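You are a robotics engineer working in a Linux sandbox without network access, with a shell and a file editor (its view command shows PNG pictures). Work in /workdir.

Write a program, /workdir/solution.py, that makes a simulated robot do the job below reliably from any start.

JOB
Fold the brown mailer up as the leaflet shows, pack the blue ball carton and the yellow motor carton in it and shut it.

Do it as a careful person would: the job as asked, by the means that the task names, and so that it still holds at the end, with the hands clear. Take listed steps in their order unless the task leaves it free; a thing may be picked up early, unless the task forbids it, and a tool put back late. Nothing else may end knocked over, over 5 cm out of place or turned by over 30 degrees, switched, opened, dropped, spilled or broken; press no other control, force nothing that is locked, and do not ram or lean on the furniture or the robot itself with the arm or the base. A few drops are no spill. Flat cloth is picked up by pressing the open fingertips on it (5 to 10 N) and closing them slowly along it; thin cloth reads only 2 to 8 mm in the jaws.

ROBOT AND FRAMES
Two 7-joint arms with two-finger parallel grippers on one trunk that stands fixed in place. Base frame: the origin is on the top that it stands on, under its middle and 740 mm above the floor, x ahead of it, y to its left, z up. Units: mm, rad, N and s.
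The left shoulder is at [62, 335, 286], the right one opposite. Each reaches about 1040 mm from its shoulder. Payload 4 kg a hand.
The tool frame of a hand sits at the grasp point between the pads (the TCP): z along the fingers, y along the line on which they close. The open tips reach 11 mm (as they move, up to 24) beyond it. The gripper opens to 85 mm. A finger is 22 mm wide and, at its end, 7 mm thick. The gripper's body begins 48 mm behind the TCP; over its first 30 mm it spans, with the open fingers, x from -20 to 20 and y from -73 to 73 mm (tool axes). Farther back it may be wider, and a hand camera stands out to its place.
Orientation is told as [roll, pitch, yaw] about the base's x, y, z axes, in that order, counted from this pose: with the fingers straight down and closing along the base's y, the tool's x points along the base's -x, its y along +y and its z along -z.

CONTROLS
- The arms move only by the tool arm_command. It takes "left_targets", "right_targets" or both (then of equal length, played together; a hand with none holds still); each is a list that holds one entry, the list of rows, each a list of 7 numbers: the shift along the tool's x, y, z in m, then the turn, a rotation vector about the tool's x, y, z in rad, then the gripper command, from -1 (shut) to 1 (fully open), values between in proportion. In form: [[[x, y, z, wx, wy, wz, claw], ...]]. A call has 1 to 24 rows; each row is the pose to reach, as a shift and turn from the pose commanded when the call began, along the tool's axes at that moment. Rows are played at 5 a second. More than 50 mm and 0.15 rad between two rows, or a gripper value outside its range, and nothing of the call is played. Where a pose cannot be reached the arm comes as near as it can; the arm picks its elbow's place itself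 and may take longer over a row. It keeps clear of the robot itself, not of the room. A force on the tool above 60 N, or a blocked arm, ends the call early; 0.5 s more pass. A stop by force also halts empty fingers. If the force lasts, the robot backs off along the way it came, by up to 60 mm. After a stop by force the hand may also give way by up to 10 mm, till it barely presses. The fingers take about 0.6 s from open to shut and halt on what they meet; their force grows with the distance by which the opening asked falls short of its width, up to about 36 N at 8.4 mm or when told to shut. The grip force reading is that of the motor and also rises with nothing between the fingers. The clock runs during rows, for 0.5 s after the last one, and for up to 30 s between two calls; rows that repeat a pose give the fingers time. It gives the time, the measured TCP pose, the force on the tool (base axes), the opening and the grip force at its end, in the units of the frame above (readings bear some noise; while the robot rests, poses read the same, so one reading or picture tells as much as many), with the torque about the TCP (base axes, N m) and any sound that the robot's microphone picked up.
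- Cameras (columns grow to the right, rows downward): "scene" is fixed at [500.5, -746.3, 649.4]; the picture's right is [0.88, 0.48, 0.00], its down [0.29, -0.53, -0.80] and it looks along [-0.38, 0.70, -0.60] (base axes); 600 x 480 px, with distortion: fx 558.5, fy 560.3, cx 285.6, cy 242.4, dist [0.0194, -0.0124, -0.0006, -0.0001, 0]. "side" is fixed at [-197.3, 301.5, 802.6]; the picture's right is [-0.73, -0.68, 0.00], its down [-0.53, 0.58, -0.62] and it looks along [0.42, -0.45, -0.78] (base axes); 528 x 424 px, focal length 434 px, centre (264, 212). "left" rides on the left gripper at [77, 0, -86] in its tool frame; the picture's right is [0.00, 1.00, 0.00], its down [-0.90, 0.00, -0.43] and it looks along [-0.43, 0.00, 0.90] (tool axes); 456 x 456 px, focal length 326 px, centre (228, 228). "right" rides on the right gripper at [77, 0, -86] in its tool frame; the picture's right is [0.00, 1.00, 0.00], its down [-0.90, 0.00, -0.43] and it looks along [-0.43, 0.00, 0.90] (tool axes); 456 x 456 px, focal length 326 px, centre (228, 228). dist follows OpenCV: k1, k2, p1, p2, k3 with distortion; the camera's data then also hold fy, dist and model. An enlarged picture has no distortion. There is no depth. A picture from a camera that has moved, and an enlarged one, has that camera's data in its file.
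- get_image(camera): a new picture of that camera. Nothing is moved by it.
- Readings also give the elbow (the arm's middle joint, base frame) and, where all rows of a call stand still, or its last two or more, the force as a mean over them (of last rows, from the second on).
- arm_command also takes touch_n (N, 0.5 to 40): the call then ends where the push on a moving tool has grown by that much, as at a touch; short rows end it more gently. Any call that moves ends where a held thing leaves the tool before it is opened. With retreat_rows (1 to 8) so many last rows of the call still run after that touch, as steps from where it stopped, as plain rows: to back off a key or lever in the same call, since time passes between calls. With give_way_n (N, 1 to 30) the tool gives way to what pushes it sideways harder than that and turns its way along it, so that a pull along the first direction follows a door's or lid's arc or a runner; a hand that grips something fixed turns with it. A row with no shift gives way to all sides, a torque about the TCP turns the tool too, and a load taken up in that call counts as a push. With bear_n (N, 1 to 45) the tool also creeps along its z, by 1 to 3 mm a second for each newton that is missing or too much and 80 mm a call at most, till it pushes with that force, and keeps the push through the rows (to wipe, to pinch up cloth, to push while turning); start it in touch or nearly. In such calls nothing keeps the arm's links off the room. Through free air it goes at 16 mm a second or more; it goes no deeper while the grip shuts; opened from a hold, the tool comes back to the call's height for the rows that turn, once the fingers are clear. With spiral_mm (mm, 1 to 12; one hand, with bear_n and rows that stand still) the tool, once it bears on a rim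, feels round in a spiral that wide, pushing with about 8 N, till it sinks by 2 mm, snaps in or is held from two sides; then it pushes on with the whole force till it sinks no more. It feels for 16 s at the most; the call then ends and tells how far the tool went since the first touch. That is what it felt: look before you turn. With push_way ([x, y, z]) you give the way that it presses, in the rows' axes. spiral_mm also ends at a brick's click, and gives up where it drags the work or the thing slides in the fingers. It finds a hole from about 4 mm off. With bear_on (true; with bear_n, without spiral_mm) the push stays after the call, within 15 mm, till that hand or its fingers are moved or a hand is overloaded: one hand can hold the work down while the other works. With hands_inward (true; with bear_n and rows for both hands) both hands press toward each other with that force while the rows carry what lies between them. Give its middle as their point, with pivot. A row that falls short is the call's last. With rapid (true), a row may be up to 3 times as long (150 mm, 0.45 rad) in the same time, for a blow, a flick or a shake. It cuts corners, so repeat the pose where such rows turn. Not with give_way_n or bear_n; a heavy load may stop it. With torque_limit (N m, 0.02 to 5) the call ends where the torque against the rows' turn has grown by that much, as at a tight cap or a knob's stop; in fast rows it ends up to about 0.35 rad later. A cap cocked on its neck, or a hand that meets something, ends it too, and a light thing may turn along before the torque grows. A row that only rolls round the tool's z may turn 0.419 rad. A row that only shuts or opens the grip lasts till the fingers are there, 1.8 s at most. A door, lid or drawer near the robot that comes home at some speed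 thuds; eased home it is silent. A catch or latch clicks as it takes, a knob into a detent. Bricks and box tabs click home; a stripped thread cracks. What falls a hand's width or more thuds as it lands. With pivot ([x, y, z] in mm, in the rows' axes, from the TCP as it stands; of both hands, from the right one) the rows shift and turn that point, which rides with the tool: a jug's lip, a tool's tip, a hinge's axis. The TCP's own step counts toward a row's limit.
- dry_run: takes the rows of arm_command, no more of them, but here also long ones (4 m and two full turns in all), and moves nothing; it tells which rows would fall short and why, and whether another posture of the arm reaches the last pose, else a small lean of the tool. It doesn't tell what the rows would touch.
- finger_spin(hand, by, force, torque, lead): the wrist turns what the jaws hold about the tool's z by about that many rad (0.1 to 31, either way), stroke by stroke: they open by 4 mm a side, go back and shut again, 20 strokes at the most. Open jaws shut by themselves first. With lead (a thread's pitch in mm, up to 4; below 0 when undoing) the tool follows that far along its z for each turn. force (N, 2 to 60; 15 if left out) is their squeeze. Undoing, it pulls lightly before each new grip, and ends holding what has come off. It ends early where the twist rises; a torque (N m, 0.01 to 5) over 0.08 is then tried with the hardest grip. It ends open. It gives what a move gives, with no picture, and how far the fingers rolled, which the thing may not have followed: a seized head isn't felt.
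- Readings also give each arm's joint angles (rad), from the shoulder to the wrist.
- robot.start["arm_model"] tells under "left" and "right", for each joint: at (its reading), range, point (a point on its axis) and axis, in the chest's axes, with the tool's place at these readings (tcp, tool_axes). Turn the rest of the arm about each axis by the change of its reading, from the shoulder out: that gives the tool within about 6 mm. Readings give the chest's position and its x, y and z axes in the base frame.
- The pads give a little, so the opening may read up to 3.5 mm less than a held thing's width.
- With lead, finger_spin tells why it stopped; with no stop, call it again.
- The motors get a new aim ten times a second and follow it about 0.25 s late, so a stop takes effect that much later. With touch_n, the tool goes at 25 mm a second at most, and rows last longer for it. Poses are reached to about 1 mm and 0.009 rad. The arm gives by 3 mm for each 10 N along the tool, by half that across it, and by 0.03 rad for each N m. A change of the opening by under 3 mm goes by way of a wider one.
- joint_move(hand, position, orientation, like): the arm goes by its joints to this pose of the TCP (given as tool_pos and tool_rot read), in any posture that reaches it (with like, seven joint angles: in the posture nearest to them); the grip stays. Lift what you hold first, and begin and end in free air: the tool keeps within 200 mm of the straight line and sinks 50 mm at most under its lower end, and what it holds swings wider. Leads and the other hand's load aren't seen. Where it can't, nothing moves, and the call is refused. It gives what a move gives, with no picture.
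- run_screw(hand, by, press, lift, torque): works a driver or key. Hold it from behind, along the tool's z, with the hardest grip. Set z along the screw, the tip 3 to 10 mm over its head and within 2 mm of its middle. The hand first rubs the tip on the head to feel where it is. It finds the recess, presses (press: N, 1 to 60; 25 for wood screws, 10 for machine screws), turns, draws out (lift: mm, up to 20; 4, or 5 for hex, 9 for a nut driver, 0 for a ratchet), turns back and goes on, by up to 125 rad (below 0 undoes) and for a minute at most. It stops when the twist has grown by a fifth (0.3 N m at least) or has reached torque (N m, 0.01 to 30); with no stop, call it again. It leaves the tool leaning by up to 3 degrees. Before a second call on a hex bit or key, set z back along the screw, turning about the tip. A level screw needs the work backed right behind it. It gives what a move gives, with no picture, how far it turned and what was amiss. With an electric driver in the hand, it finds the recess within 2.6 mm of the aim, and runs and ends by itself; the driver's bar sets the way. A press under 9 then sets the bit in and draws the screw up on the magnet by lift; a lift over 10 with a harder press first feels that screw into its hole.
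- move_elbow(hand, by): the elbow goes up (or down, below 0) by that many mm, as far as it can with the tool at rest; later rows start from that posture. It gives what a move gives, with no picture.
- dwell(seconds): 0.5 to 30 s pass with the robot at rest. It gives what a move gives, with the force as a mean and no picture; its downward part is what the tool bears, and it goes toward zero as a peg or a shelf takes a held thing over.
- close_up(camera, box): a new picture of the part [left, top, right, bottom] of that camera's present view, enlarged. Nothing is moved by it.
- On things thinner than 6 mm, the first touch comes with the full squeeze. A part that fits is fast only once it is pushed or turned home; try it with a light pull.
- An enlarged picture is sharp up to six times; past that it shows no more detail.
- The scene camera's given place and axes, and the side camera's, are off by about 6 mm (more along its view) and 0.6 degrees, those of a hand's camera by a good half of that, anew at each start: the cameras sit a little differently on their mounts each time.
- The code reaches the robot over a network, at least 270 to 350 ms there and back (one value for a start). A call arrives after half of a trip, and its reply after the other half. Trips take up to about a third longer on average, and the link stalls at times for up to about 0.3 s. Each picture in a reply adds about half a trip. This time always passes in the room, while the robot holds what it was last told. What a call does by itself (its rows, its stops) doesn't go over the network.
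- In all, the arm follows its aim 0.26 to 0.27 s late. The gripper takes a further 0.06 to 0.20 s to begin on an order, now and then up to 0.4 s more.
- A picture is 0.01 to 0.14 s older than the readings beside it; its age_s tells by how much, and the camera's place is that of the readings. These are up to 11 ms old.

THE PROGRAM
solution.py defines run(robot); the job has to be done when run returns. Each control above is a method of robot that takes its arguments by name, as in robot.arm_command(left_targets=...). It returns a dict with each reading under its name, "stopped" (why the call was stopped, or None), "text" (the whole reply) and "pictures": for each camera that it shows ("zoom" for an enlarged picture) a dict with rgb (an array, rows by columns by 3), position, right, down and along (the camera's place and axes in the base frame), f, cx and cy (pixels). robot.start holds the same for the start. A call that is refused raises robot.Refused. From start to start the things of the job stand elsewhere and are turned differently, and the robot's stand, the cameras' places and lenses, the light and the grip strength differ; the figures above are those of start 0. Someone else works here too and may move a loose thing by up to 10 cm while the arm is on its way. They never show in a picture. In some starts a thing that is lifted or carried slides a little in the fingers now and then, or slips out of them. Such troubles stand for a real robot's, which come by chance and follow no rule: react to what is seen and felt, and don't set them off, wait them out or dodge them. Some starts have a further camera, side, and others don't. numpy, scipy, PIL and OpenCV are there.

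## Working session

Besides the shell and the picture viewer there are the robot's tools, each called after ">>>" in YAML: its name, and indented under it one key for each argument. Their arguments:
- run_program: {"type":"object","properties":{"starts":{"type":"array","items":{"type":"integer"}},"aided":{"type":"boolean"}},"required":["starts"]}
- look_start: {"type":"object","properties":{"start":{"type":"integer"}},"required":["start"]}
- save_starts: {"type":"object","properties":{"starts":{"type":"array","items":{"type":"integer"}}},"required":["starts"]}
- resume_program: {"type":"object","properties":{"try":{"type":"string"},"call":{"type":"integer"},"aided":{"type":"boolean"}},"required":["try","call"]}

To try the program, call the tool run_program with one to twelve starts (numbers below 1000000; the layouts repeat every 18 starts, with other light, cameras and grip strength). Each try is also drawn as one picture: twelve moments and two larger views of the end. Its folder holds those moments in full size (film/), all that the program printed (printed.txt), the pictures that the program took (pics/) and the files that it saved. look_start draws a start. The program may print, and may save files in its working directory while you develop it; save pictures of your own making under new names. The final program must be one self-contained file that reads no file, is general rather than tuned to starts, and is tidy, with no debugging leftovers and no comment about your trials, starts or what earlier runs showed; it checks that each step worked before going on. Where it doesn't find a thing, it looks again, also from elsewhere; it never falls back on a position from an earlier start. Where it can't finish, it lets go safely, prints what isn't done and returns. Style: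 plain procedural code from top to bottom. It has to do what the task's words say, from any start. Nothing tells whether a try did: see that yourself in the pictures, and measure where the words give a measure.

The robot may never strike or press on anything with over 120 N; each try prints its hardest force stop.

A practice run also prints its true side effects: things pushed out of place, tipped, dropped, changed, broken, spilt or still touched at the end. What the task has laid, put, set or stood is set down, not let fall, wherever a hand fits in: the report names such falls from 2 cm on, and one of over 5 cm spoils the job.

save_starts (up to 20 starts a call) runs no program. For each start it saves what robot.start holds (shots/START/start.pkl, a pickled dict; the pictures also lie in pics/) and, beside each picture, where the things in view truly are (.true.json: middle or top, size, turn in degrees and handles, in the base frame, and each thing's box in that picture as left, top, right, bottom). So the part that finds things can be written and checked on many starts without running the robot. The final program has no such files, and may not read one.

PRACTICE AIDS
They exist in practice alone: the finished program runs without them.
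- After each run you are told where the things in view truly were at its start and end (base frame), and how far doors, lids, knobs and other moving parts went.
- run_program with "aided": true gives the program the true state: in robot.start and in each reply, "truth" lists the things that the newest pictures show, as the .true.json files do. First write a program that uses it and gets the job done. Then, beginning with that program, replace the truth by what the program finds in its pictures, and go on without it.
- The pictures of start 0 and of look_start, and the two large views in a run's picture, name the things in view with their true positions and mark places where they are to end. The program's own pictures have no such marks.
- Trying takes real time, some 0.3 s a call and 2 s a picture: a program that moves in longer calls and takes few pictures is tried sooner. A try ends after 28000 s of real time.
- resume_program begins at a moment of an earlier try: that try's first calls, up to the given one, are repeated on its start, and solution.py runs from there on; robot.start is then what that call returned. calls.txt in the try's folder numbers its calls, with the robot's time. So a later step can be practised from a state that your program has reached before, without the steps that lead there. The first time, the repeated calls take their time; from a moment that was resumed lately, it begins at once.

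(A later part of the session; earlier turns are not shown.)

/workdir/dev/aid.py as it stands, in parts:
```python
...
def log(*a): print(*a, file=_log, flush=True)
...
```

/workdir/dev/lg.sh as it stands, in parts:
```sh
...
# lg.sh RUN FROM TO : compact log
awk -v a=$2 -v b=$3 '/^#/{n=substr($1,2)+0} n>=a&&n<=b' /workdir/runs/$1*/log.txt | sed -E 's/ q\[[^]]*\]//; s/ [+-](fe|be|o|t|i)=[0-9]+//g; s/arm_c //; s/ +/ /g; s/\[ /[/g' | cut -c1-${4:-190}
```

>>> run_program:
  starts: [0,1,2,4,6,9]
  aided: true

```text
start 0: the program ran to its end; ended at 850 s after 371 calls; force stops 0; side effects: none; picture: runs/035_start0/film.png
truly, at the start (base frame, mm): brown mailer middle [229.0, -193.0, 2.0], turned 63.0 degrees; blue ball carton middle [104.0, 119.0, 13.0], turned 3.0 degrees; brown mailer inside top [225.0, -191.0, 3.0], turned 63.0 degrees; yellow motor carton middle [94.0, 195.0, 14.0], turned 12.0 degrees; brown mailer front wall middle [304.0, -232.0, 2.0], turned to -0.0 degrees (shut 90.0, open 0.0); brown mailer left front ear middle [251.0, -332.0, 2.0], turned to -0.0 degrees (shut 90.0, open 0.0); brown mailer right front ear middle [355.0, -130.0, 2.0], turned to -0.0 degrees (shut 90.0, open 0.0); brown mailer right inner wall middle [316.0, -23.0, 2.0], turned to -0.0 degrees (shut 90.0, open 0.0); brown mailer left outer wall middle [172.0, -303.0, 2.0], turned to 0.0 degrees (shut 90.0, open 0.0); brown mailer right outer wall middle [286.0, -83.0, 2.0], turned to 0.0 degrees (shut 90.0, open 0.0); brown mailer right wall top middle [301.0, -53.0, 2.0], turned to -0.0 degrees (shut 90.0, open 0.0); brown mailer left wall top middle [157.0, -334.0, 2.0], turned to -0.0 degrees (shut 90.0, open 0.0); brown mailer back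 wall middle [154.0, -154.0, 2.0], turned to -0.0 degrees (shut 90.0, open 0.0); brown mailer left inner wall middle [142.0, -363.0, 2.0], turned to -0.0 degrees (shut 90.0, open 0.0); brown mailer left back ear middle [103.0, -256.0, 2.0], turned to 0.0 degrees (shut 90.0, open 0.0); brown mailer right back ear middle [207.0, -54.0, 2.0], turned to 0.0 degrees (shut 90.0, open 0.0)
truly, at the end (base frame, mm): brown mailer middle [296.0, -221.0, 2.0], turned 159.0 degrees; blue ball carton middle [104.0, 119.0, 13.0], turned 3.0 degrees; brown mailer inside top [295.0, -225.0, 3.0], turned 159.0 degrees; yellow motor carton middle [94.0, 195.0, 14.0], turned 12.0 degrees; brown mailer right front ear middle [220.0, -156.0, 34.0], turned to 79.5 degrees (shut 90.0, open 0.0); brown mailer left back ear middle [370.0, -292.0, 36.0], turned to 80.5 degrees (shut 90.0, open 0.0); brown mailer left front ear middle [397.0, -222.0, 34.0], turned to 80.0 degrees (shut 90.0, open 0.0); brown mailer front wall middle [317.0, -167.0, 31.0], turned to 82.0 degrees (shut 90.0, open 0.0); brown mailer right back ear middle [194.0, -227.0, 36.0], turned to 81.3 degrees (shut 90.0, open 0.0); brown mailer left lid wing middle [350.0, -375.0, 50.0], turned to 0.5 degrees (shut 90.0, open 0.0); brown mailer left inner wall middle [456.0, -281.0, 26.0], turned to 56.5 degrees (shut 90.0, open 0.0); brown mailer back wall middle [274.0, -281.0, 31.0], turned to 72.1 degrees (shut 90.0, open 0.0); brown mailer lid middle [253.0, -338.0, 50.0], turned to -82.3 degrees (shut 90.0, open 0.0); brown mailer right outer wall middle [181.0, -178.0, 8.0], turned to 11.6 degrees (shut 90.0, open 0.0); brown mailer right lid wing middle [156.0, -304.0, 58.0], turned to 22.0 degrees (shut 90.0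, open 0.0); brown mailer right wall top middle [150.0, -166.0, 15.0], turned to 0.6 degrees (shut 90.0, open 0.0)
truly, parts that move: brown mailer front wall turns from 90 (shut) to 0 (open) degrees: -0 at the start, -0 to 141.4 on the way, 82 at the end; brown mailer left front ear turns from 90 (shut) to 0 (open) degrees: -0 at the start, -13.5 to 142.6 on the way, 80 at the end; brown mailer right front ear turns from 90 (shut) to 0 (open) degrees: -0 at the start, -13.5 to 144.4 on the way, 79.5 at the end; brown mailer right inner wall turns from 90 (shut) to 0 (open) degrees: -0 at the start, -0 to 3.6 on the way, 0.7 at the end; brown mailer left outer wall turns from 90 (shut) to 0 (open) degrees: 0 at the start, -48.4 to 90.4 on the way, -4.9 at the end; brown mailer right outer wall turns from 90 (shut) to 0 (open) degrees: 0 at the start, -0.2 to 54.8 on the way, 11.6 at the end; brown mailer right wall top turns from 90 (shut) to 0 (open) degrees: -0 at the start, -0 to 9.1 on the way, 0.6 at the end; brown mailer left wall top turns from 90 (shut) to 0 (open) degrees: -0 at the start, -0 to 50.6 on the way, 19.8 at the end
#35 t64 survey; #58 t138 raise_front; #96 t226 raise_back; #119 t277 fold_ears; #163 t365 fold_ears; MISS; Trying again, since the tabs of a side wall did not click home.
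MISS; Trying again, since the tabs of a side wall did not click home.
MISS; MISS; Trying again, since the tabs of a side wall did not click home.
Trying again, since the tabs of a side wall did not click home.
Stopped, since the tabs of a side wall did not click home. Not done: locking the first side wall, locking the other side wall, packing the blue carton, packing the yellow carton, folding the first wing, folding the other wing, shutting the lid.

start 1: the program ran to its end; ended at 337 s after 164 calls; force stops 0; side effects: none; picture: runs/035_start1/film.png
truly, at the start (base frame, mm): brown mailer middle [246.0, -104.0, 2.0], turned 81.0 degrees; blue ball carton middle [267.0, 330.0, 13.0], turned 109.0 degrees; brown mailer inside top [242.0, -104.0, 3.0], turned 81.0 degrees; yellow motor carton middle [197.0, 299.0, 14.0], turned 119.0 degrees; brown mailer right front ear middle [345.0, -5.0, 2.0], turned to -0.0 degrees (shut 90.0, open 0.0); brown mailer front wall middle [329.0, -117.0, 2.0], turned to -0.0 degrees (shut 90.0, open 0.0); brown mailer right outer wall middle [265.0, 18.0, 2.0], turned to 0.0 degrees (shut 90.0, open 0.0); brown mailer right wall top middle [270.0, 52.0, 2.0], turned to -0.0 degrees (shut 90.0, open 0.0); brown mailer right inner wall middle [275.0, 85.0, 2.0], turned to -0.0 degrees (shut 90.0, open 0.0); brown mailer left front ear middle [311.0, -229.0, 2.0], turned to -0.0 degrees (shut 90.0, open 0.0); brown mailer right back ear middle [181.0, 21.0, 2.0], turned to 0.0 degrees (shut 90.0, open 0.0); brown mailer back wall middle [162.0, -91.0, 2.0], turned to -0.0 degrees (shut 90.0, open 0.0); brown mailer left outer wall middle [227.0, -227.0, 2.0], turned to 0.0 degrees (shut 90.0, open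 0.0); order tray middle [232.0, 315.0, 5.0], turned 114.0 degrees; brown mailer left wall top middle [222.0, -260.0, 2.0], turned to -0.0 degrees (shut 90.0, open 0.0); brown mailer left back ear middle [146.0, -204.0, 2.0], turned to 0.0 degrees (shut 90.0, open 0.0)
truly, at the end (base frame, mm): brown mailer middle [239.0, -110.0, 2.0], turned -30.0 degrees; blue ball carton middle [267.0, 330.0, 13.0], turned 109.0 degrees; brown mailer inside top [241.0, -106.0, 3.0], turned -30.0 degrees; yellow motor carton middle [197.0, 299.0, 14.0], turned 119.0 degrees; brown mailer tuck flap middle [295.0, -12.0, 185.0], turned to 1.1 degrees (shut 90.0, open 0.0); brown mailer right lid wing middle [374.0, -84.0, 110.0], turned to 0.2 degrees (shut 90.0, open 0.0); brown mailer lid middle [283.0, -33.0, 110.0], turned to 0.5 degrees (shut 90.0, open 0.0); brown mailer right front ear middle [303.0, -187.0, 34.0], turned to 81.5 degrees (shut 90.0, open 0.0); brown mailer front wall middle [210.0, -161.0, 31.0], turned to 80.8 degrees (shut 90.0, open 0.0); brown mailer right back ear middle [340.0, -121.0, 37.0], turned to 82.9 degrees (shut 90.0, open 0.0); brown mailer left lid wing middle [193.0, 19.0, 110.0], turned to 0.1 degrees (shut 90.0, open 0.0); brown mailer back wall middle [271.0, -55.0, 31.0], turned to 71.9 degrees (shut 90.0, open 0.0); brown mailer right outer wall middle [347.0, -171.0, 2.0], turned to 0.0 degrees (shut 90.0, open 0.0); brown mailer left front ear middle [111.0, -104.0, 30.0], turned to -0.9 degrees (shut 90.0, open 0.0); brown mailer right wall top middle [376.0, -188.0, 2.0], turned to 1.1 degrees (shut 90.0, open 0.0); brown mailer right inner wall middle [405.0, -205.0, 3.0], turned to 1.0 degrees (shut 90.0, open 0.0)
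truly, parts that move: brown mailer right front ear turns from 90 (shut) to 0 (open) degrees: -0 at the start, -9.3 to 144.7 on the way, 81.5 at the end; brown mailer front wall turns from 90 (shut) to 0 (open) degrees: -0 at the start, -0 to 139.4 on the way, 80.8 at the end; brown mailer right outer wall turns from 90 (shut) to 0 (open) degrees: 0 at the start, -0.1 to 2.6 on the way, 0 at the end; brown mailer right wall top turns from 90 (shut) to 0 (open) degrees: -0 at the start, -0 to 6 on the way, 1.1 at the end; brown mailer right inner wall turns from 90 (shut) to 0 (open) degrees: -0 at the start, -0 to 2.6 on the way, 1 at the end; brown mailer left front ear turns from 90 (shut) to 0 (open) degrees: -0 at the start, -9.3 to -0 on the way, -0.9 at the end; brown mailer right back ear turns from 90 (shut) to 0 (open) degrees: 0 at the start, -11.7 to 148.9 on the way, 82.9 at the end; brown mailer back wall turns from 90 (shut) to 0 (open) degrees: -0 at the start, -0.8 to 141.7 on the way, 71.9 at the end
#35 t74 survey; #58 t137 raise_front; #96 t221 raise_back; #124 t281 fold_ears; Trying again, since the left arm finds no way to its next pose.
Trying again, since the left arm finds no way to its next pose.
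Trying again, since the left arm finds no way to its next pose.
Trying again, since the left arm finds no way to its next pose.
Stopped, since the left arm finds no way to its next pose. Not done: folding in the other two ears, locking the first side wall, locking the other side wall, packing the blue carton, packing the yellow carton, folding the first wing, folding the other wing, shutting the lid.

start 2: the program ran to its end; ended at 340 s after 144 calls; force stops 0; side effects: none; picture: runs/035_start2/film.png
truly, at the start (base frame, mm): brown mailer middle [249.0, 201.0, 2.0], turned 85.0 degrees; blue ball carton middle [136.0, 632.0, 13.0], turned 135.0 degrees; brown mailer inside top [245.0, 201.0, 3.0], turned 85.0 degrees; yellow motor carton middle [87.0, 574.0, 14.0], turned 145.0 degrees; order tray middle [111.0, 603.0, 5.0], turned 140.0 degrees; brown mailer left front ear middle [321.0, 80.0, 2.0], turned to -0.0 degrees (shut 90.0, open 0.0); brown mailer left wall top middle [234.0, 44.0, 2.0], turned to -0.0 degrees (shut 90.0, open 0.0); brown mailer left outer wall middle [238.0, 77.0, 2.0], turned to 0.0 degrees (shut 90.0, open 0.0); brown mailer left inner wall middle [232.0, 10.0, 2.0], turned to -0.0 degrees (shut 90.0, open 0.0); brown mailer front wall middle [332.0, 193.0, 2.0], turned to -0.0 degrees (shut 90.0, open 0.0); brown mailer left back ear middle [156.0, 95.0, 2.0], turned to 0.0 degrees (shut 90.0, open 0.0); brown mailer back wall middle [164.0, 208.0, 2.0], turned to -0.0 degrees (shut 90.0, open 0.0); brown mailer right front ear middle [341.0, 307.0, 2.0], turned to -0.0 degrees (shut 90.0, open 0.0); brown mailer left lid wing middle [72.0, 112.0, 2.0], turned to 0.0 degrees (shut 90.0, open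 0.0); brown mailer right outer wall middle [260.0, 324.0, 2.0], turned to 0.0 degrees (shut 90.0, open 0.0); brown mailer right inner wall middle [266.0, 391.0, 2.0], turned to -0.0 degrees (shut 90.0, open 0.0)
truly, at the end (base frame, mm): brown mailer middle [235.0, 263.0, 2.0], turned 87.0 degrees; blue ball carton middle [136.0, 632.0, 13.0], turned 135.0 degrees; brown mailer inside top [231.0, 263.0, 3.0], turned 87.0 degrees; yellow motor carton middle [87.0, 574.0, 14.0], turned 145.0 degrees; brown mailer back wall middle [150.0, 268.0, 2.0], turned to 0.0 degrees (shut 90.0, open 0.0); brown mailer right outer wall middle [242.0, 386.0, 2.0], turned to 0.0 degrees (shut 90.0, open 0.0); brown mailer front wall middle [319.0, 258.0, 2.0], turned to 0.0 degrees (shut 90.0, open 0.0); brown mailer right back ear middle [159.0, 381.0, 2.0], turned to 0.3 degrees (shut 90.0, open 0.0); brown mailer right front ear middle [324.0, 371.0, 2.0], turned to 0.2 degrees (shut 90.0, open 0.0); brown mailer right wall top middle [244.0, 420.0, 2.0], turned to -0.1 degrees (shut 90.0, open 0.0); brown mailer left outer wall middle [227.0, 139.0, 2.0], turned to 0.1 degrees (shut 90.0, open 0.0); brown mailer left back ear middle [145.0, 154.0, 2.0], turned to 0.5 degrees (shut 90.0, open 0.0); brown mailer lid middle [68.0, 273.0, 2.0], turned to -0.0 degrees (shut 90.0, open 0.0); brown mailer left front ear middle [311.0, 144.0, 2.0], turned to 0.2 degrees (shut 90.0, open 0.0); brown mailer right inner wall middle [246.0, 453.0, 2.0], turned to -0.0 degrees (shut 90.0, open 0.0); brown mailer right lid wing middle [73.0, 377.0, 2.0], turned to 0.2 degrees (shut 90.0, open 0.0)
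truly, parts that move: brown mailer left front ear turns from 90 (shut) to 0 (open) degrees: -0 at the start, -0 to 0.2 on the way, 0.2 at the end; brown mailer left wall top turns from 90 (shut) to 0 (open) degrees: -0 at the start, -0 to -0 on the way, -0 at the end; brown mailer left outer wall turns from 90 (shut) to 0 (open) degrees: 0 at the start, 0 to 0.4 on the way, 0.1 at the end; brown mailer left inner wall turns from 90 (shut) to 0 (open) degrees: -0 at the start, -0 to -0 on the way, -0 at the end; brown mailer front wall turns from 90 (shut) to 0 (open) degrees: -0 at the start, -0 to 0.3 on the way, 0 at the end; brown mailer left back ear turns from 90 (shut) to 0 (open) degrees: 0 at the start, 0 to 0.5 on the way, 0.5 at the end; brown mailer back wall turns from 90 (shut) to 0 (open) degrees: -0 at the start, -0 to 0.1 on the way, 0 at the end; brown mailer right front ear turns from 90 (shut) to 0 (open) degrees: -0 at the start, -0 to 0.3 on the way, 0.2 at the end
#36 t74 survey; Trying again, since a fold has sprung back.
Trying again, since a fold has sprung back.
Trying again, since a fold has sprung back.
Trying again, since a fold has sprung back.
Stopped, since the arms cannot reach the mailer as this step needs. Not done: raising the front wall, raising the back wall, folding in the first two ears, folding in the other two ears, locking the first side wall, locking the other side wall, packing the blue carton, packing the yellow carton, folding the first wing, folding the other wing, shutting the lid.

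start 4: the program ran to its end; ended at 308 s after 144 calls; force stops 0; side effects: none; picture: runs/035_start4/film.png
truly, at the start (base frame, mm): brown mailer middle [223.0, -62.0, 2.0], turned 72.0 degrees; blue ball carton middle [403.0, 282.0, 13.0], turned -122.0 degrees; brown mailer inside top [219.0, -60.0, 3.0], turned 72.0 degrees; yellow motor carton middle [471.0, 247.0, 14.0], turned -112.0 degrees; order tray middle [437.0, 264.0, 5.0], turned -117.0 degrees; brown mailer front wall middle [303.0, -87.0, 2.0], turned to -0.0 degrees (shut 90.0, open 0.0); brown mailer right front ear middle [337.0, 21.0, 2.0], turned to -0.0 degrees (shut 90.0, open 0.0); brown mailer right outer wall middle [261.0, 57.0, 2.0], turned to 0.0 degrees (shut 90.0, open 0.0); brown mailer right inner wall middle [282.0, 120.0, 2.0], turned to -0.0 degrees (shut 90.0, open 0.0); brown mailer right wall top middle [272.0, 89.0, 2.0], turned to -0.0 degrees (shut 90.0, open 0.0); brown mailer left front ear middle [268.0, -195.0, 2.0], turned to -0.0 degrees (shut 90.0, open 0.0); brown mailer left outer wall middle [185.0, -180.0, 2.0], turned to 0.0 degrees (shut 90.0, open 0.0); brown mailer right back ear middle [179.0, 72.0, 2.0], turned to 0.0 degrees (shut 90.0, open 0.0); brown mailer back wall middle [143.0, -36.0, 2.0], turned to -0.0 degrees (shut 90.0, open 0.0); brown mailer left wall top middle [175.0, -212.0, 2.0], turned to -0.0 degrees (shut 90.0, open 0.0); brown mailer left back ear middle [109.0, -144.0, 2.0], turned to 0.0 degrees (shut 90.0, open 0.0)
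truly, at the end (base frame, mm): brown mailer middle [202.0, -51.0, 2.0], turned 74.0 degrees; blue ball carton middle [403.0, 282.0, 13.0], turned -122.0 degrees; brown mailer inside top [198.0, -50.0, 3.0], turned 74.0 degrees; yellow motor carton middle [471.0, 247.0, 14.0], turned -112.0 degrees; brown mailer back wall middle [120.0, -28.0, 2.0], turned to 0.0 degrees (shut 90.0, open 0.0); brown mailer right back ear middle [152.0, 81.0, 2.0], turned to 0.1 degrees (shut 90.0, open 0.0); brown mailer right outer wall middle [235.0, 68.0, 2.0], turned to 0.0 degrees (shut 90.0, open 0.0); brown mailer front wall middle [283.0, -74.0, 2.0], turned to 0.2 degrees (shut 90.0, open 0.0); brown mailer lid middle [40.0, -6.0, 2.0], turned to -0.0 degrees (shut 90.0, open 0.0); brown mailer right wall top middle [244.0, 101.0, 2.0], turned to -0.0 degrees (shut 90.0, open 0.0); brown mailer left back ear middle [91.0, -138.0, 2.0], turned to 0.0 degrees (shut 90.0, open 0.0); brown mailer right lid wing middle [68.0, 95.0, 2.0], turned to 0.1 degrees (shut 90.0, open 0.0); brown mailer left outer wall middle [168.0, -171.0, 2.0], turned to 0.1 degrees (shut 90.0, open 0.0); brown mailer right front ear middle [312.0, 36.0, 2.0], turned to 0.0 degrees (shut 90.0, open 0.0); brown mailer right inner wall middle [253.0, 133.0, 2.0], turned to -0.0 degrees (shut 90.0, open 0.0); brown mailer left lid wing middle [12.0, -106.0, 2.0], turned to 0.2 degrees (shut 90.0, open 0.0)
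truly, parts that move: brown mailer front wall turns from 90 (shut) to 0 (open) degrees: -0 at the start, -0 to 0.2 on the way, 0.2 at the end; brown mailer right front ear turns from 90 (shut) to 0 (open) degrees: -0 at the start, -0 to -0 on the way, 0 at the end; brown mailer right outer wall turns from 90 (shut) to 0 (open) degrees: 0 at the start, 0 to 0.4 on the way, 0 at the end; brown mailer right inner wall turns from 90 (shut) to 0 (open) degrees: -0 at the start, -0 to -0 on the way, -0 at the end; brown mailer right wall top turns from 90 (shut) to 0 (open) degrees: -0 at the start, -0 to -0 on the way, -0 at the end; brown mailer left front ear turns from 90 (shut) to 0 (open) degrees: -0 at the start, -0 to -0 on the way, 0 at the end; brown mailer left outer wall turns from 90 (shut) to 0 (open) degrees: 0 at the start, 0 to 0.2 on the way, 0.1 at the end; brown mailer right back ear turns from 90 (shut) to 0 (open) degrees: 0 at the start, 0 to 0.1 on the way, 0.1 at the end
#35 t65 survey; Trying again, since a fold has sprung back.
Trying again, since a fold has sprung back.
Trying again, since a fold has sprung back.
Trying again, since the right hand did not get through (stopped in row 3 (right hand): the arm was blocked (hand on something outside); the commanded pose is now the measured one).
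Stopped, since the left arm was stopped on its way (stopped (right hand): the arm was blocked (forearm on the robot's body); the commanded pose is now the measured one). Not done: raising the front wall, raising the back wall, folding in the first two ears, folding in the other two ears, locking the first side wall, locking the other side wall, packing the blue carton, packing the yellow carton, folding the first wing, folding the other wing, shutting the lid.

start 6: the program ran to its end; ended at 908 s after 391 calls; force stops 0; side effects: spares mailer flap is still touched; picture: runs/035_start6/film.png
truly, at the start (base frame, mm): brown mailer middle [189.0, -193.0, 2.0], turned 37.0 degrees; blue ball carton middle [457.0, 121.0, 13.0], turned -57.0 degrees; brown mailer inside top [187.0, -190.0, 3.0], turned 37.0 degrees; yellow motor carton middle [517.0, 168.0, 14.0], turned -48.0 degrees; order tray middle [487.0, 144.0, 5.0], turned -52.0 degrees; brown mailer right front ear middle [330.0, -192.0, 2.0], turned to -0.0 degrees (shut 90.0, open 0.0); brown mailer right inner wall middle [343.0, -79.0, 2.0], turned to -0.0 degrees (shut 90.0, open 0.0); brown mailer right wall top middle [316.0, -99.0, 2.0], turned to -0.0 degrees (shut 90.0, open 0.0); brown mailer front wall middle [240.0, -261.0, 2.0], turned to -0.0 degrees (shut 90.0, open 0.0); brown mailer right outer wall middle [289.0, -119.0, 2.0], turned to 0.0 degrees (shut 90.0, open 0.0); brown mailer right back ear middle [231.0, -58.0, 2.0], turned to 0.0 degrees (shut 90.0, open 0.0); brown mailer right lid wing middle [173.0, 4.0, 2.0], turned to 0.0 degrees (shut 90.0, open 0.0); brown mailer left front ear middle [148.0, -328.0, 2.0], turned to -0.0 degrees (shut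 90.0, open 0.0)
truly, at the end (base frame, mm): brown mailer middle [274.0, -174.0, 2.0], turned 150.0 degrees; blue ball carton middle [457.0, 121.0, 13.0], turned -57.0 degrees; brown mailer inside top [272.0, -177.0, 3.0], turned 150.0 degrees; yellow motor carton middle [517.0, 168.0, 14.0], turned -48.0 degrees; brown mailer left inner wall middle [374.0, -233.0, 69.0], turned to 69.0 degrees (shut 90.0, open 0.0); brown mailer left front ear middle [371.0, -191.0, 33.0], turned to 83.5 degrees (shut 90.0, open 0.0); brown mailer left back ear middle [331.0, -261.0, 38.0], turned to 81.4 degrees (shut 90.0, open 0.0); brown mailer right front ear middle [210.0, -96.0, 33.0], turned to 78.6 degrees (shut 90.0, open 0.0); brown mailer front wall middle [303.0, -124.0, 32.0], turned to 83.0 degrees (shut 90.0, open 0.0); brown mailer left outer wall middle [374.0, -232.0, 23.0], turned to 43.5 degrees (shut 90.0, open 0.0); brown mailer right back ear middle [170.0, -167.0, 38.0], turned to 81.8 degrees (shut 90.0, open 0.0); brown mailer back wall middle [239.0, -233.0, 29.0], turned to 62.1 degrees (shut 90.0, open 0.0); brown mailer left lid wing middle [297.0, -340.0, 37.0], turned to 0.6 degrees (shut 90.0, open 0.0); brown mailer right outer wall middle [167.0, -111.0, 2.0], turned to 0.1 degrees (shut 90.0, open 0.0); brown mailer lid middle [207.0, -287.0, 37.0], turned to -82.9 degrees (shut 90.0, open 0.0); brown mailer right wall top middle [138.0, -94.0, 2.0], turned to 0.7 degrees (shut 90.0, open 0.0)
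truly, parts that move: brown mailer right front ear turns from 90 (shut) to 0 (open) degrees: -0 at the start, -17.2 to 140.2 on the way, 78.6 at the end; brown mailer right inner wall turns from 90 (shut) to 0 (open) degrees: -0 at the start, -0 to 0.9 on the way, 0.5 at the end; brown mailer right wall top turns from 90 (shut) to 0 (open) degrees: -0 at the start, -5.4 to 0.9 on the way, 0.7 at the end; brown mailer front wall turns from 90 (shut) to 0 (open) degrees: -0 at the start, -0 to 142.6 on the way, 83 at the end; brown mailer right outer wall turns from 90 (shut) to 0 (open) degrees: 0 at the start, -13.1 to 11.5 on the way, 0.1 at the end; brown mailer right back ear turns from 90 (shut) to 0 (open) degrees: 0 at the start, -8.8 to 146.5 on the way, 81.8 at the end; brown mailer right lid wing turns from 90 (shut) to 0 (open) degrees: 0 at the start, 0 to 0.1 on the way, 0 at the end; brown mailer left front ear turns from 90 (shut) to 0 (open) degrees: -0 at the start, -31.5 to 148.4 on the way, 83.5 at the end
#36 t71 survey; #59 t144 raise_front; Trying again, since a fold has sprung back.
#133 t315 raise_back; #160 t372 fold_ears; #193 t439 fold_ears; MISS; Trying again, since the tabs of a side wall did not click home.
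Trying again, since the tabs of a side wall did not click home.
Trying again, since the tabs of a side wall did not click home.
Trying again, since the tabs of a side wall did not click home.
Stopped, since the tabs of a side wall did not click home. Not done: locking the first side wall, locking the other side wall, packing the blue carton, packing the yellow carton, folding the first wing, folding the other wing, shutting the lid.

start 9: the program ran to its end; ended at 169 s after 77 calls; force stops 0; side effects: none; picture: runs/035_start9/film.png
truly, at the start (base frame, mm): brown mailer middle [149.0, 158.0, 2.0], turned 51.0 degrees; blue ball carton middle [97.0, 605.0, 13.0], turned -146.0 degrees; brown mailer inside top [145.0, 160.0, 3.0], turned 51.0 degrees; yellow motor carton middle [144.0, 546.0, 14.0], turned -137.0 degrees; order tray middle [121.0, 576.0, 5.0], turned -142.0 degrees; brown mailer right front ear middle [285.0, 194.0, 2.0], turned to -0.0 degrees (shut 90.0, open 0.0); brown mailer front wall middle [214.0, 105.0, 2.0], turned to -0.0 degrees (shut 90.0, open 0.0); brown mailer right outer wall middle [226.0, 254.0, 2.0], turned to 0.0 degrees (shut 90.0, open 0.0); brown mailer right wall top middle [248.0, 281.0, 2.0], turned to -0.0 degrees (shut 90.0, open 0.0); brown mailer right inner wall middle [268.0, 307.0, 2.0], turned to -0.0 degrees (shut 90.0, open 0.0); brown mailer left front ear middle [142.0, 17.0, 2.0], turned to -0.0 degrees (shut 90.0, open 0.0); brown mailer right back ear middle [155.0, 299.0, 2.0], turned to 0.0 degrees (shut 90.0, open 0.0); brown mailer right lid wing middle [83.0, 344.0, 2.0], turned to 0.0 degrees (shut 90.0, open 0.0)
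truly, at the end (base frame, mm): brown mailer middle [154.0, 170.0, 2.0], turned 52.0 degrees; blue ball carton middle [97.0, 605.0, 13.0], turned -146.0 degrees; brown mailer inside top [151.0, 173.0, 3.0], turned 52.0 degrees; yellow motor carton middle [144.0, 546.0, 14.0], turned -137.0 degrees; brown mailer back wall middle [88.0, 223.0, 2.0], turned to 0.0 degrees (shut 90.0, open 0.0); brown mailer right outer wall middle [231.0, 268.0, 2.0], turned to 0.1 degrees (shut 90.0, open 0.0); brown mailer front wall middle [220.0, 118.0, 2.0], turned to 1.2 degrees (shut 90.0, open 0.0); brown mailer right back ear middle [159.0, 311.0, 2.0], turned to 0.1 degrees (shut 90.0, open 0.0); brown mailer right front ear middle [290.0, 208.0, 2.0], turned to 0.0 degrees (shut 90.0, open 0.0); brown mailer right wall top middle [252.0, 294.0, 2.0], turned to -0.0 degrees (shut 90.0, open 0.0); brown mailer left outer wall middle [77.0, 73.0, 2.0], turned to 0.2 degrees (shut 90.0, open 0.0); brown mailer lid middle [23.0, 274.0, 2.0], turned to -0.0 degrees (shut 90.0, open 0.0); brown mailer left back ear middle [18.0, 133.0, 2.0], turned to 0.0 degrees (shut 90.0, open 0.0); brown mailer left front ear middle [149.0, 30.0, 2.0], turned to 0.0 degrees (shut 90.0, open 0.0); brown mailer right inner wall middle [273.0, 320.0, 2.0], turned to -0.0 degrees (shut 90.0, open 0.0); brown mailer right lid wing middle [87.0, 356.0, 2.0], turned to 0.1 degrees (shut 90.0, open 0.0)
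truly, parts that move: brown mailer right front ear turns from 90 (shut) to 0 (open) degrees: -0 at the start, -0 to -0 on the way, 0 at the end; brown mailer front wall turns from 90 (shut) to 0 (open) degrees: -0 at the start, -0 to 1.3 on the way, 1.2 at the end; brown mailer right outer wall turns from 90 (shut) to 0 (open) degrees: 0 at the start, 0 to 0.1 on the way, 0.1 at the end; brown mailer right wall top turns from 90 (shut) to 0 (open) degrees: -0 at the start, -0 to -0 on the way, -0 at the end; brown mailer right inner wall turns from 90 (shut) to 0 (open) degrees: -0 at the start, -0 to -0 on the way, -0 at the end; brown mailer left front ear turns from 90 (shut) to 0 (open) degrees: -0 at the start, -0 to -0 on the way, 0 at the end; brown mailer right back ear turns from 90 (shut) to 0 (open) degrees: 0 at the start, 0 to 0.1 on the way, 0.1 at the end; brown mailer right lid wing turns from 90 (shut) to 0 (open) degrees: 0 at the start, 0 to 0.1 on the way, 0.1 at the end
#36 t71 survey; Trying again, since a fold has sprung back.
Trying again, since the arms cannot reach the mailer as this step needs.
Trying again, since the arms cannot reach the mailer as this step needs.
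Trying again, since the arms cannot reach the mailer as this step needs.
Stopped, since the arms cannot reach the mailer as this step needs. Not done: raising the front wall, raising the back wall, folding in the first two ears, folding in the other two ears, locking the first side wall, locking the other side wall, packing the blue carton, packing the yellow carton, folding the first wing, folding the other wing, shutting the lid.
```

```bash
cd /workdir; for s in 2 4 9 0 1 6; do echo "--- $s"; grep -E "room|mounts" runs/035_start$s/log.txt | cut -c1-330; awk '/== survey/{f=1} /== raise_front|back_off/{if(f)exit} f' runs/035_start$s/log.txt | grep -E "choose|look0|bear_down|raise_front [lr]" | sed -E 's/ q\[[^]]*\]//; s/arm_c //; s/ +/ /g; s/\[ /[/g' | cut -c1-175 | head -7; done
```

```text
--- 2
  room [(0, 373), (90, 833), (-180, 433), (-90, 423)] 3 [(270, array([-90., 750., 420., -50.])), (25, array([ 200.,  700.,  -10., -510.]))] (array([-0.2, -1.2,  0.1]), {})
  mounts {'scene': [-0.7, -2.1, -4.3, -0.2, 0.3, -0.1, -0.1, -0.1], 'right': [0.8, 1.1, 5.3, 0.1, -0.4, -0.3, -0.3, -1.3], 'left': [-1.2, -0.7, -2.1, -0.2, -0.1, 0.1, 0.4, 1.4], 'side': [-0.0, -0.9, -0.8, -0.2, -0.1, -0.2, -0.0, 0.0]}
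 choose 1 0.0s [248.8 199.8 85.1] side 0 margin 34 {'hold': 'right', 'work': 'left'} {'work': (30, 0), 'hold': (35, -1)} {'work': 0.0, 'hold': 20.0}
 look002 ['sc', 'si', 'ri'] 394/402 doubt 0.5 0.1s [0.3 -1.4 0.1] {}
#43 105/110 raise_front>bear_down r tip[42 22 18] F[-0.4 -0. 1.5] w80.3 @248,201,85 stopped in row 7 (right hand): the force on the tool changed by as much as was asked; the 
#44 110/112 raise_front>bear_down r tip[41 21 4] F[-3.3 -1.2 7.4] w82.7 @248,212,85 
#47 128/122 raise_front l tip[29 -109 30] F[-0.4 0.1 -0.1] w0.0 @246,217,86 
#48 134/126 raise_front l tip[29 -83 53] F[-0.2 -0. -0.3] w0.0 @246,217,86 
#49 142/131 raise_front l tip[30 -110 10] F[0. -0.1 -0.2] w0.0 @246,217,86 
--- 4
  room [(-45, 369), (45, 740), (135, 434), (-135, 570)] 2 [(270, array([ 60., 340., 340.,  50.])), (25, array([ 530.,  350., -340., -180.]))] (array([1.1, 0.7, 0.3]), {})
  mounts {'scene': [3.0, 1.4, -1.6, 0.4, -0.7, -0.1, -0.3, -0.5], 'right': [0.3, 4.2, 6.2, -0.1, -0.2, 0.1, 0.8, -0.3], 'left': [-0.3, 1.2, 4.3, -0.4, 0.3, -0.0, -0.4, 0.8], 'side': [-0.5, -0.3, -0.6, -0.1, -0.1, -0.1, -0.1, -0.0]}
 choose 1 0.1s [224.1 -61.3 72.3] side 0 margin 31 {'hold': 'left', 'work': 'right'} {'work': (30, 0), 'hold': (-35, -1)} {'work': 0.0, 'hold': 0.0}
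 look002 ['sc', 'si', 'le', 'ri'] 388/398 doubt 0.3 0.2s [1.3 -0.1 0.2] {}
#42 90/84 raise_front>bear_down l tip[-42 20 18] F[-0.2 0.4 1.5] w80.1 @223,-62,72 stopped in row 7 (left hand): the force on the tool changed by as much as was asked; the c 
#43 93/87 raise_front>bear_down l tip[-40 20 4] F[2.1 -0.2 4.7] w82.4 @217,-70,72 
#46 124/106 raise_front r tip[30 -111 27] F[0.5 0.2 -0.1] w0.0 @216,-71,72 
#47 131/109 raise_front r tip[29 -85 51] F[-0.8 0.3 -0.8] w0.0 @216,-71,72 
#48 139/114 raise_front r tip[30 -111 8] F[-0.8 -0.2 0.1] w0.0 @216,-71,72 
--- 9
  room [(0, 316), (90, 785), (180, 481), (-90, 472)] 2 [(270, array([-380.,   50.,  470.,   40.])), (270, array([-160.,  460.,  460.,   50.])), (25, array([ 210.,  660.,  -40., -480.]))] (array([ 0.1, -0.7,  0.1]), {})
  mounts {'scene': [0.5, 0.3, -3.3, -0.2, -0.2, -0.4, -0.3, 0.2], 'right': [-2.3, 4.3, 1.0, 0.3, -0.3, 0.1, 0.6, -0.8], 'left': [2.5, 3.5, -4.7, 0.0, 0.1, 0.3, -0.4, 0.7], 'side': [-0.3, 1.0, -0.7, 0.2, 0.1, -0.1, 0.1, -0.1]}
 choose 1 0.0s [149.1 157.3 51.1] side 0 margin -8 {'hold': 'right', 'work': 'left'} {'work': (30, 0), 'hold': (35, -1)} {'work': 0.0, 'hold': 20.0}
 look002 ['sc', 'si', 'ri'] 273/284 doubt 0.5 0.2s [0.2 -0.7 0.1] {}
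#45 112/109 raise_front>bear_down r tip[40 19 18] F[-0.6 0.6 0.8] w80.6 @149,158,51 stopped in row 8 (right hand): the force on the tool changed by as much as was asked; the 
#46 116/111 raise_front>bear_down r tip[40 20 4] F[-1.8 -0.9 2.6] w82.8 @153,167,52 
#49 138/123 raise_front l tip[29 -111 31] F[0.3 -0.5 0.9] w0.0 @154,171,52 
#50 144/127 raise_front l tip[29 -88 52] F[-0.1 -0.6 -0.7] w0.0 @154,171,52 
#51 152/131 raise_front l tip[29 -115 9] F[0.1 -0.1 0.2] w0.0 @154,171,52 
--- 0
  room [(0, 365), (90, 434), (180, 422), (-90, 822)] 3 [(270, array([-300., -310.,  410.,  450.])), (270, array([-80., 200., 410., 360.])), (25, array([170., 250., -20., -70.]))] (array([ 0.1, -0.3, -0.2]), {})
  mounts {'scene': [5.7, 0.7, -0.8, -0.1, -0.5, 0.0, 0.9, 0.3], 'right': [0.9, -0.2, -5.0, -0.0, 0.2, -0.2, -0.4, -1.5], 'left': [-3.4, -0.8, -3.8, -0.2, -0.4, -0.2, -0.3, 1.3], 'side': [1.1, 0.7, 0.7, 0.2, -0.1, 0.2, -0.1, -0.1]}
 choose 1 0.1s [229.1 -193.3 62.8] side 0 margin 39 {'hold': 'left', 'work': 'right'} {'work': (30, 0), 'hold': (35, 1)} {'work': 0.0, 'hold': 20.0}
 look002 ['sc', 'si', 'le', 'ri'] 349/367 doubt 0.5 0.2s [0.5 -0.8 -0.2] {}
#42 96/91 raise_front>bear_down l tip[41 20 18] F[0.5 -1.1 0.5] w80.4 @229,-193,63 stopped in row 8 (left hand): the force on the tool changed by as much as was asked; the c 
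#43 99/93 raise_front>bear_down l tip[37 19 5] F[-1.8 -1.1 6.2] w82.8 @231,-185,63 
#46 132/112 raise_front r tip[32 -114 28] F[-1.5 -12.2 1.5] w0.1 front=28 @230,-182,64 
#47 140/116 raise_front r tip[32 -86 56] F[-2.1 -9.4 9.8] w0.1 front=65 @230,-182,64 
#48 148/121 raise_front r tip[31 -108 9] F[0.3 -0.3 -0.1] w0.1 front=30 @230,-182,64 
--- 1
  room [(0, 367), (90, 542), (180, 435), (-90, 722)] 2 [(270, array([-90.,  60., 420., 510.])), (25, array([ 330.,  400., -140., -230.]))] (array([-1.3,  1.3,  0.2]), {})
  mounts {'scene': [0.9, 0.3, -1.3, 0.0, -0.2, -0.4, 0.2, -0.1], 'right': [-3.4, 1.1, -0.4, -0.2, -0.1, -0.1, -1.0, 0.7], 'left': [-1.4, 4.4, 2.3, 0.1, -0.1, 0.3, 0.8, -1.2], 'side': [1.0, -1.7, 2.8, -0.2, 0.0, 0.0, -0.0, 0.5]}
 choose 1 0.1s [244.7 -102.7 81.2] side 0 margin 33 {'hold': 'right', 'work': 'left'} {'work': (30, 0), 'hold': (-35, 1)} {'work': 0.0, 'hold': 0.0}
 look002 ['sc', 'si', 'le', 'ri'] 452/459 doubt 0.3 0.2s [-1.2 1.2 0.2] {}
#42 94/92 raise_front>bear_down r tip[-43 19 18] F[0.2 0.1 0.9] w80.3 @246,-104,81 stopped in row 8 (right hand): the force on the tool changed by as much as was asked; the 
#43 98/94 raise_front>bear_down r tip[-40 19 6] F[1.7 0.3 5.3] w82.9 @243,-111,81 
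#46 122/108 raise_front l tip[30 -115 30] F[0.7 -10.1 1. ] w0.0 front=29 @240,-112,81 
#47 129/112 raise_front l tip[29 -87 56] F[1.7 -6.1 4.8] w0.0 front=65 @240,-112,81 
#48 136/117 raise_front l tip[29 -109 10] F[0.1 -0.1 0.3] w0.0 front=30 @240,-112,81 
--- 6
  room [(-44, 373), (46, 650), (136, 422), (-134, 633)] 2 [(270, array([-270.,   20.,  440.,   70.])), (270, array([  0., 390., 410., -10.])), (25, array([ 580.,  240., -400.,  -60.]))] (array([ 1.3, -0.1, -0.3]), {})
  mounts {'scene': [-0.4, -0.6, -2.5, -0.1, 0.2, 0.2, -0.0, -0.1], 'right': [0.2, -0.8, -3.2, -0.1, 0.3, 0.0, 1.3, -0.3], 'left': [-1.8, 5.1, 5.4, -0.1, 0.2, -0.3, -1.4, 0.7], 'side': [1.5, 0.8, -1.1, 0.1, -0.3, 0.3, 0.2, -0.3]}
 choose 1 0.1s [190.3 -193.1 36.7] side 0 margin -7 {'hold': 'left', 'work': 'right'} {'work': (30, 0), 'hold': (0, -1)} {'work': 0.0, 'hold': 20.0}
 look002 ['sc', 'si', 'le'] 332/338 doubt 0.4 0.2s [1.2 -0.6 -0.4] {}
#42 90/92 raise_front>bear_down l tip[1 21 7] F[0. -0.8 1.3] w80.3 @189,-193,37 stopped in row 7 (left hand): the force on the tool changed by as much as was asked; the c 
#43 94/94 raise_front>bear_down l tip[0 20 7] F[3.1 6.3 29. ] w86.5 @190,-193,37 
#46 127/116 raise_front r tip[31 -116 32] F[-1.5 -14.9 5.1] w0.0 front=32 @189,-193,37 
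#47 135/119 raise_front r tip[31 -87 52] F[0.4 -2.9 -1.8] w0.0 front=70 @189,-193,37 
#48 145/124 raise_front r tip[31 -111 9] F[-0.2 0.5 -0.3] w0.0 front=33 @189,-193,37 
```

```bash
cd /workdir; cat > dev/sec.sh <<'E'
#!/bin/sh
# sec.sh RUNDIR FROM TO [COLS] : compact log between call numbers
awk -v a=$2 -v b=$3 '/^#/{n=substr($1,2)+0} n>=a&&n<=b' /workdir/runs/$1/log.txt | sed -E 's/ q\[[^]]*\]//; s/arm_c //; s/ +/ /g; s/\[ /[/g; s/^(#[0-9]+) [0-9]+\/[0-9]+ /\1 /; s/stopped in row ([0-9]+) \([a-z ]+\): the force on the tool changed.*/TOUCH\1/; s/np.float64//g' | cut -c1-${4:-170}
E
chmod +x dev/sec.sh; dev/sec.sh 035_start0 160 215
```

```text
#160 fold_ears>rise r tip[-178 -25 285] F[0.1 0.1 -0.6] w0.0 front=90 back=72 +fe=81 +be=82 +w=-5 -fe=80 -be=81 @240,-163,120 
 look012 ['sc', 'si', 'ri'] 286/295 doubt 0.7 0.7s [-0.2 0.6 0.1] {}
== fold_ears rt=555 front=90 back=72 +fe=81 +be=82 +w=-5 -fe=80 -be=81 @240,-163,120
 choose 1 0.1s [239.8 -162.4 120.1] side 1 margin -41 {'work': 'right', 'hold': 'left', 'nudge': 'right'} {'work': 0, 'nudge': 55, 'hold': (-58, -10, 1)} {'work': 20.0, '
 choose 2799 1.0s [270. -170. 150.] side -1 margin 45 {'work': 'right', 'hold': 'left', 'nudge': 'right'} {'work': 0, 'nudge': 55, 'hold': (58, 10, -1)} {'work': 0.0, 'nu
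#164 roll_side>arrange>slide l tip[58 -44 30] F[-0. 0.1 0.2] w2.9 front=89 back=73 +fe=81 +be=82 +w=-5 -fe=80 -be=81 @273,-167,150 tilt1 
#165 roll_side>arrange>slide l tip[58 -58 29] F[-0.4 -0.3 -1.2] w2.9 front=89 back=73 +fe=81 +be=82 +w=-5 -fe=80 -be=81 @273,-167,150 tilt1 
 look013 ['sc', 'si', 'ri'] 223/236 doubt 0.8 0.2s [-0.7 0.3 0.1] {}
#169 joint enter>approach>swing_to r tip[-37 108 281] F[0.2 -0.7 0.9] w0.0 front=89 back=73 +fe=81 +be=82 +w=-5 -fe=80 -be=81 @273,-167,150 
#170 roll_side>enter>approach r tip[-41 109 44] F[-3.6 8.7 12.2] w0.0 front=92 back=43 lid=-57 flap=82 +fe=81 +be=82 +w=-5 -fe=80 -be=81 @279,-158,152 
#171 roll_side r tip[-37 56 54] F[-8. 5.1 37.2] w0.0 front=92 back=93 lid=-128 flap=40 +fe=81 +be=82 +w=-5 -fe=80 -be=81 @279,-156,152 
#172 roll_side r tip[-34 67 47] F[-0.1 2. 21.1] w0.0 front=92 back=93 lid=-128 flap=40 +fe=81 +be=82 +w=-5 -fe=80 -be=80 @278,-157,152 
#173 roll_side r tip[-34 104 40] F[0.5 1.3 4.3] w0.0 front=90 back=77 lid=-112 flap=40 +fe=81 +be=82 +w=-5 -fe=80 -be=80 @275,-165,151 
#174 enter>approach>rise r tip[-33 106 277] F[0.1 0. -0.3] w0.0 front=89 back=64 lid=-85 flap=40 +fe=81 +be=82 +w=-5 -fe=80 -be=80 @273,-167,150 tilt1 
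#175 joint enter>approach>swing_to r tip[-244 -8 278] F[-1.4 -0.9 -0.8] w0.0 front=89 back=62 lid=-82 flap=40 +fe=81 +be=82 +w=-5 -fe=80 -be=80 @273,-167,150 tilt1 
#176 roll_side>enter>approach r tip[-242 -11 20] F[-0.3 -0.5 0.5] w0.0 front=89 back=62 lid=-82 flap=40 +fe=81 +be=82 +w=-5 -fe=80 -be=80 @273,-167,150 tilt1 
#177 roll_side l tip[66 -57 35] F[-0.3 -0.1 -0.6] w2.8 front=90 back=57 lid=-82 flap=40 +fe=81 +be=82 +o=11 +w=-5 -fe=80 -be=80 @272,-162,150 tilt12 
#178 roll_side r tip[-210 -8 9] F[0.3 -0.2 -0.5] w0.0 front=90 back=57 lid=-82 flap=40 +fe=81 +be=82 +o=11 +w=-5 -fe=80 -be=80 @272,-162,150 tilt12 
#179 roll_side l tip[59 -58 28] F[1.5 -0.3 -0.4] w2.8 front=90 back=58 lid=-82 flap=40 +fe=81 +be=82 +w=-5 -fe=80 -be=80 -o=10 -t=6 -i=5 @274,-164,150 
#180 roll_side r tip[-131 -6 79] F[-0.9 -1.1 1.2] w55.6 front=90 back=57 lid=-82 flap=40 +fe=81 +be=82 +w=-5 -fe=89 -be=85 -o=82 -t=5 -i=4 @274,-164,150 
#181 roll_side r tip[-77 -6 39] F[0.1 1.7 12.9] w44.2 front=90 back=58 lid=-82 flap=40 +fe=81 +be=82 +w=-5 -fe=89 -be=89 -o=88 -t=34 -i=104 @274,-164,150 
#182 roll_side r tip[-79 -7 25] F[13.3 -0.3 19.8] w52.8 front=90 back=59 lid=-82 flap=40 +fe=81 +be=82 +w=-5 -fe=89 -be=89 -o=89 -t=33 -i=110 @278,-166,150 
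#183 roll_side>lock_side r tip[-82 -7 23] F[15.8 -1.3 16.4] w51.4 front=90 back=60 lid=-82 flap=40 +fe=81 +be=82 +w=-5 -fe=89 -be=90 -o=89 -t=35 -i=112 @280,-168,151 
#184 roll_side>lock_side r tip[-83 -7 16] F[19.6 -4.4 15.6] w53.2 front=89 back=61 lid=-82 flap=40 +fe=81 +be=82 +w=-5 -fe=90 -be=90 -o=89 -t=38 -i=112 @281,-169,151 
#185 roll_side>lock_side r tip[-85 -6 18] F[15.3 -3.2 1.7] w53.2 front=89 back=61 lid=-82 flap=40 +fe=81 +be=82 +w=-5 -fe=89 -be=90 -o=89 -t=38 -i=112 @282,-170,151 tilt1
#186 roll_side>lock_side r tip[-90 -6 60] F[2.5 -0.2 12. ] w42.2 front=90 back=61 lid=-82 flap=40 +fe=81 +be=82 +w=-5 -fe=88 -be=82 -o=76 -t=17 -i=98 @275,-163,151 stoppe
#187 roll_side>lock_side r tip[-87 -7 75] F[0.1 -1. 1.1] w39.8 front=89 back=61 lid=-82 flap=40 +fe=81 +be=82 +w=-5 -fe=87 -be=81 -o=64 -t=32 -i=75 @276,-165,150 tilt1 st
#188 roll_side>lock_side r tip[-87 -9 73] F[1.2 0.7 5.3] w0.0 front=90 back=64 lid=-82 flap=40 +fe=81 +be=82 +w=-5 -fe=86 -be=66 -o=46 -t=30 -i=84 @276,-165,151 
#189 roll_side>lock_side r tip[-88 -9 71] F[3.3 4.5 34.6] w0.0 front=90 back=66 lid=-82 flap=40 +fe=81 +be=82 +w=-5 -fe=86 -be=65 -o=46 -t=18 -i=97 @276,-165,151 
#190 roll_side>lock_side r tip[-88 -9 82] F[-0.6 -0.4 1.4] w0.0 front=89 back=65 lid=-82 flap=40 +fe=81 +be=82 +w=-5 -fe=85 -be=66 -o=47 -t=29 -i=76 @275,-165,150 tilt1 
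#191 roll_side>rise r tip[-89 -9 278] F[-0.7 -0.8 -0.7] w0.0 front=89 back=65 lid=-82 flap=40 +fe=81 +be=82 +w=-5 -fe=85 -be=66 -o=47 -t=29 -i=66 @276,-165,150 tilt1 
 look014 ['sc', 'si', 'ri'] 92/255 doubt 1.1 1.3s [0.3 -1.4 0.1] {'lid': '0/-82', 'flap': '1/40', '-be': '85/66', '-o': '1/47', '-t': '0/29', '-i': '-0/66'}
#195 joint look>go_and_see>swing_to r tip[-54 176 265] F[0.1 -0.3 0.3] w0.0 front=89 back=64 lid=-82 flap=40 +fe=81 +be=82 +w=-5 -fe=85 -be=66 -o=47 -t=29 -i=66 @276,-165
 look015 ['sc', 'si', 'ri', 'ri'] 120/341 doubt 1.1 1.5s [-2.3 -0. -0.2] {'back': '71/64', 'lid': '0/-82', 'flap': '1/40', '-be': '86/66', '-o': '1/47', '-t': '0/29', '-i
#197 joint look>go_and_see>swing_to r tip[201 143 269] F[-0. 0.1 0.1] w0.0 front=89 back=63 lid=-82 flap=40 +fe=81 +be=82 +w=-5 -fe=86 -be=66 -o=47 -t=29 -i=66 @276,-165,
 look016 ['sc', 'si', 'ri', 'ri', 'ri'] 178/471 doubt 0.5 1.6s [-0.9 -0.8 0.3] {'back': '74/63', 'lid': '1/-82', 'flap': '1/40', '-be': '86/66', '-o': '1/47', '-t': '0/29
 MISS failed
!! back_off Failed('the tabs of a side wall did not click home')
#199 back_off>back_off>set_grip l tip[60 -53 29] F[-0.8 0.4 -0.3] w18.5 front=82 back=63 lid=-82 flap=40 +fe=81 +be=82 +w=-5 -fe=80 -be=66 -o=47 -t=29 -i=66 @276,-165,150
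#200 back_off>back_off l tip[69 -53 80] F[-0.2 -1.2 0.6] w18.5 front=82 back=63 lid=-82 flap=40 +fe=81 +be=82 +w=-5 -fe=80 -be=66 -o=47 -t=29 -i=66 @276,-165,150 tilt3 
#201 back_off>back_off>rise l tip[69 -52 278] F[0.7 0.3 -0.1] w18.5 front=82 back=63 lid=-82 flap=40 +fe=81 +be=82 +w=-5 -fe=80 -be=66 -o=47 -t=29 -i=66 @276,-165,150 til
 look017 ['sc', 'si', 'le', 'ri'] 434/450 doubt 0.6 3.7s [-1. 0.3 0.3] {'-i': '60/66'}
 choose 1 0.1s [275. -164.7 150.3] side -1 margin 45 {'work': 'right', 'hold': 'left', 'nudge': 'right'} {'work': 0, 'nudge': 55, 'hold': (58, 10, 1)} {'work': 0.0, 'nudg
#206 joint take_hold>approach>swing_to l tip[58 -54 276] F[0.2 0.5 -0.2] w18.5 front=82 back=63 lid=-82 flap=40 +fe=81 +be=82 +w=-5 -fe=80 -be=66 -o=47 -t=28 -i=66 @275,-
 look018 ['sc', 'si', 'le', 'ri'] 444/464 doubt 0.5 0.3s [0.1 -0.1 0.4] {'-i': '60/66'}
#211 hold_front>take_hold>approach l tip[58 -53 74] F[-0. 0.4 1. ] w34.0 front=82 back=63 lid=-82 flap=40 +fe=81 +be=82 +w=-5 -fe=80 -be=66 -o=47 -t=28 -i=66 @275,-165,15
#212 hold_front>take_hold>pinch l tip[57 -56 31] F[0.8 0.2 -0.2] w34.0 front=82 back=63 lid=-82 flap=40 +fe=81 +be=82 +w=-5 -fe=80 -be=66 -o=47 -t=28 -i=66 @275,-165,150 
#213 hold_front>take_hold>pinch l tip[57 -56 30] F[-0.4 0.2 0.8] w2.7 front=86 back=63 lid=-82 flap=40 +fe=81 +be=82 +w=-5 -fe=82 -be=66 -o=46 -t=28 -i=66 @276,-164,150 t
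#214 joint enter>approach>swing_to r tip[-37 107 282] F[-0.4 0. 0.3] w0.0 front=86 back=62 lid=-82 flap=40 +fe=81 +be=82 +w=-5 -fe=82 -be=66 -o=46 -t=28 -i=66 @276,-164,1
#215 roll_side>enter>approach r tip[-35 109 44] F[-2.7 3.5 12.3] w0.0 front=87 back=54 lid=-77 flap=34 +fe=81 +be=82 +w=-5 -fe=82 -be=66 -o=46 -t=28 -i=66 @276,-161,150 t
```

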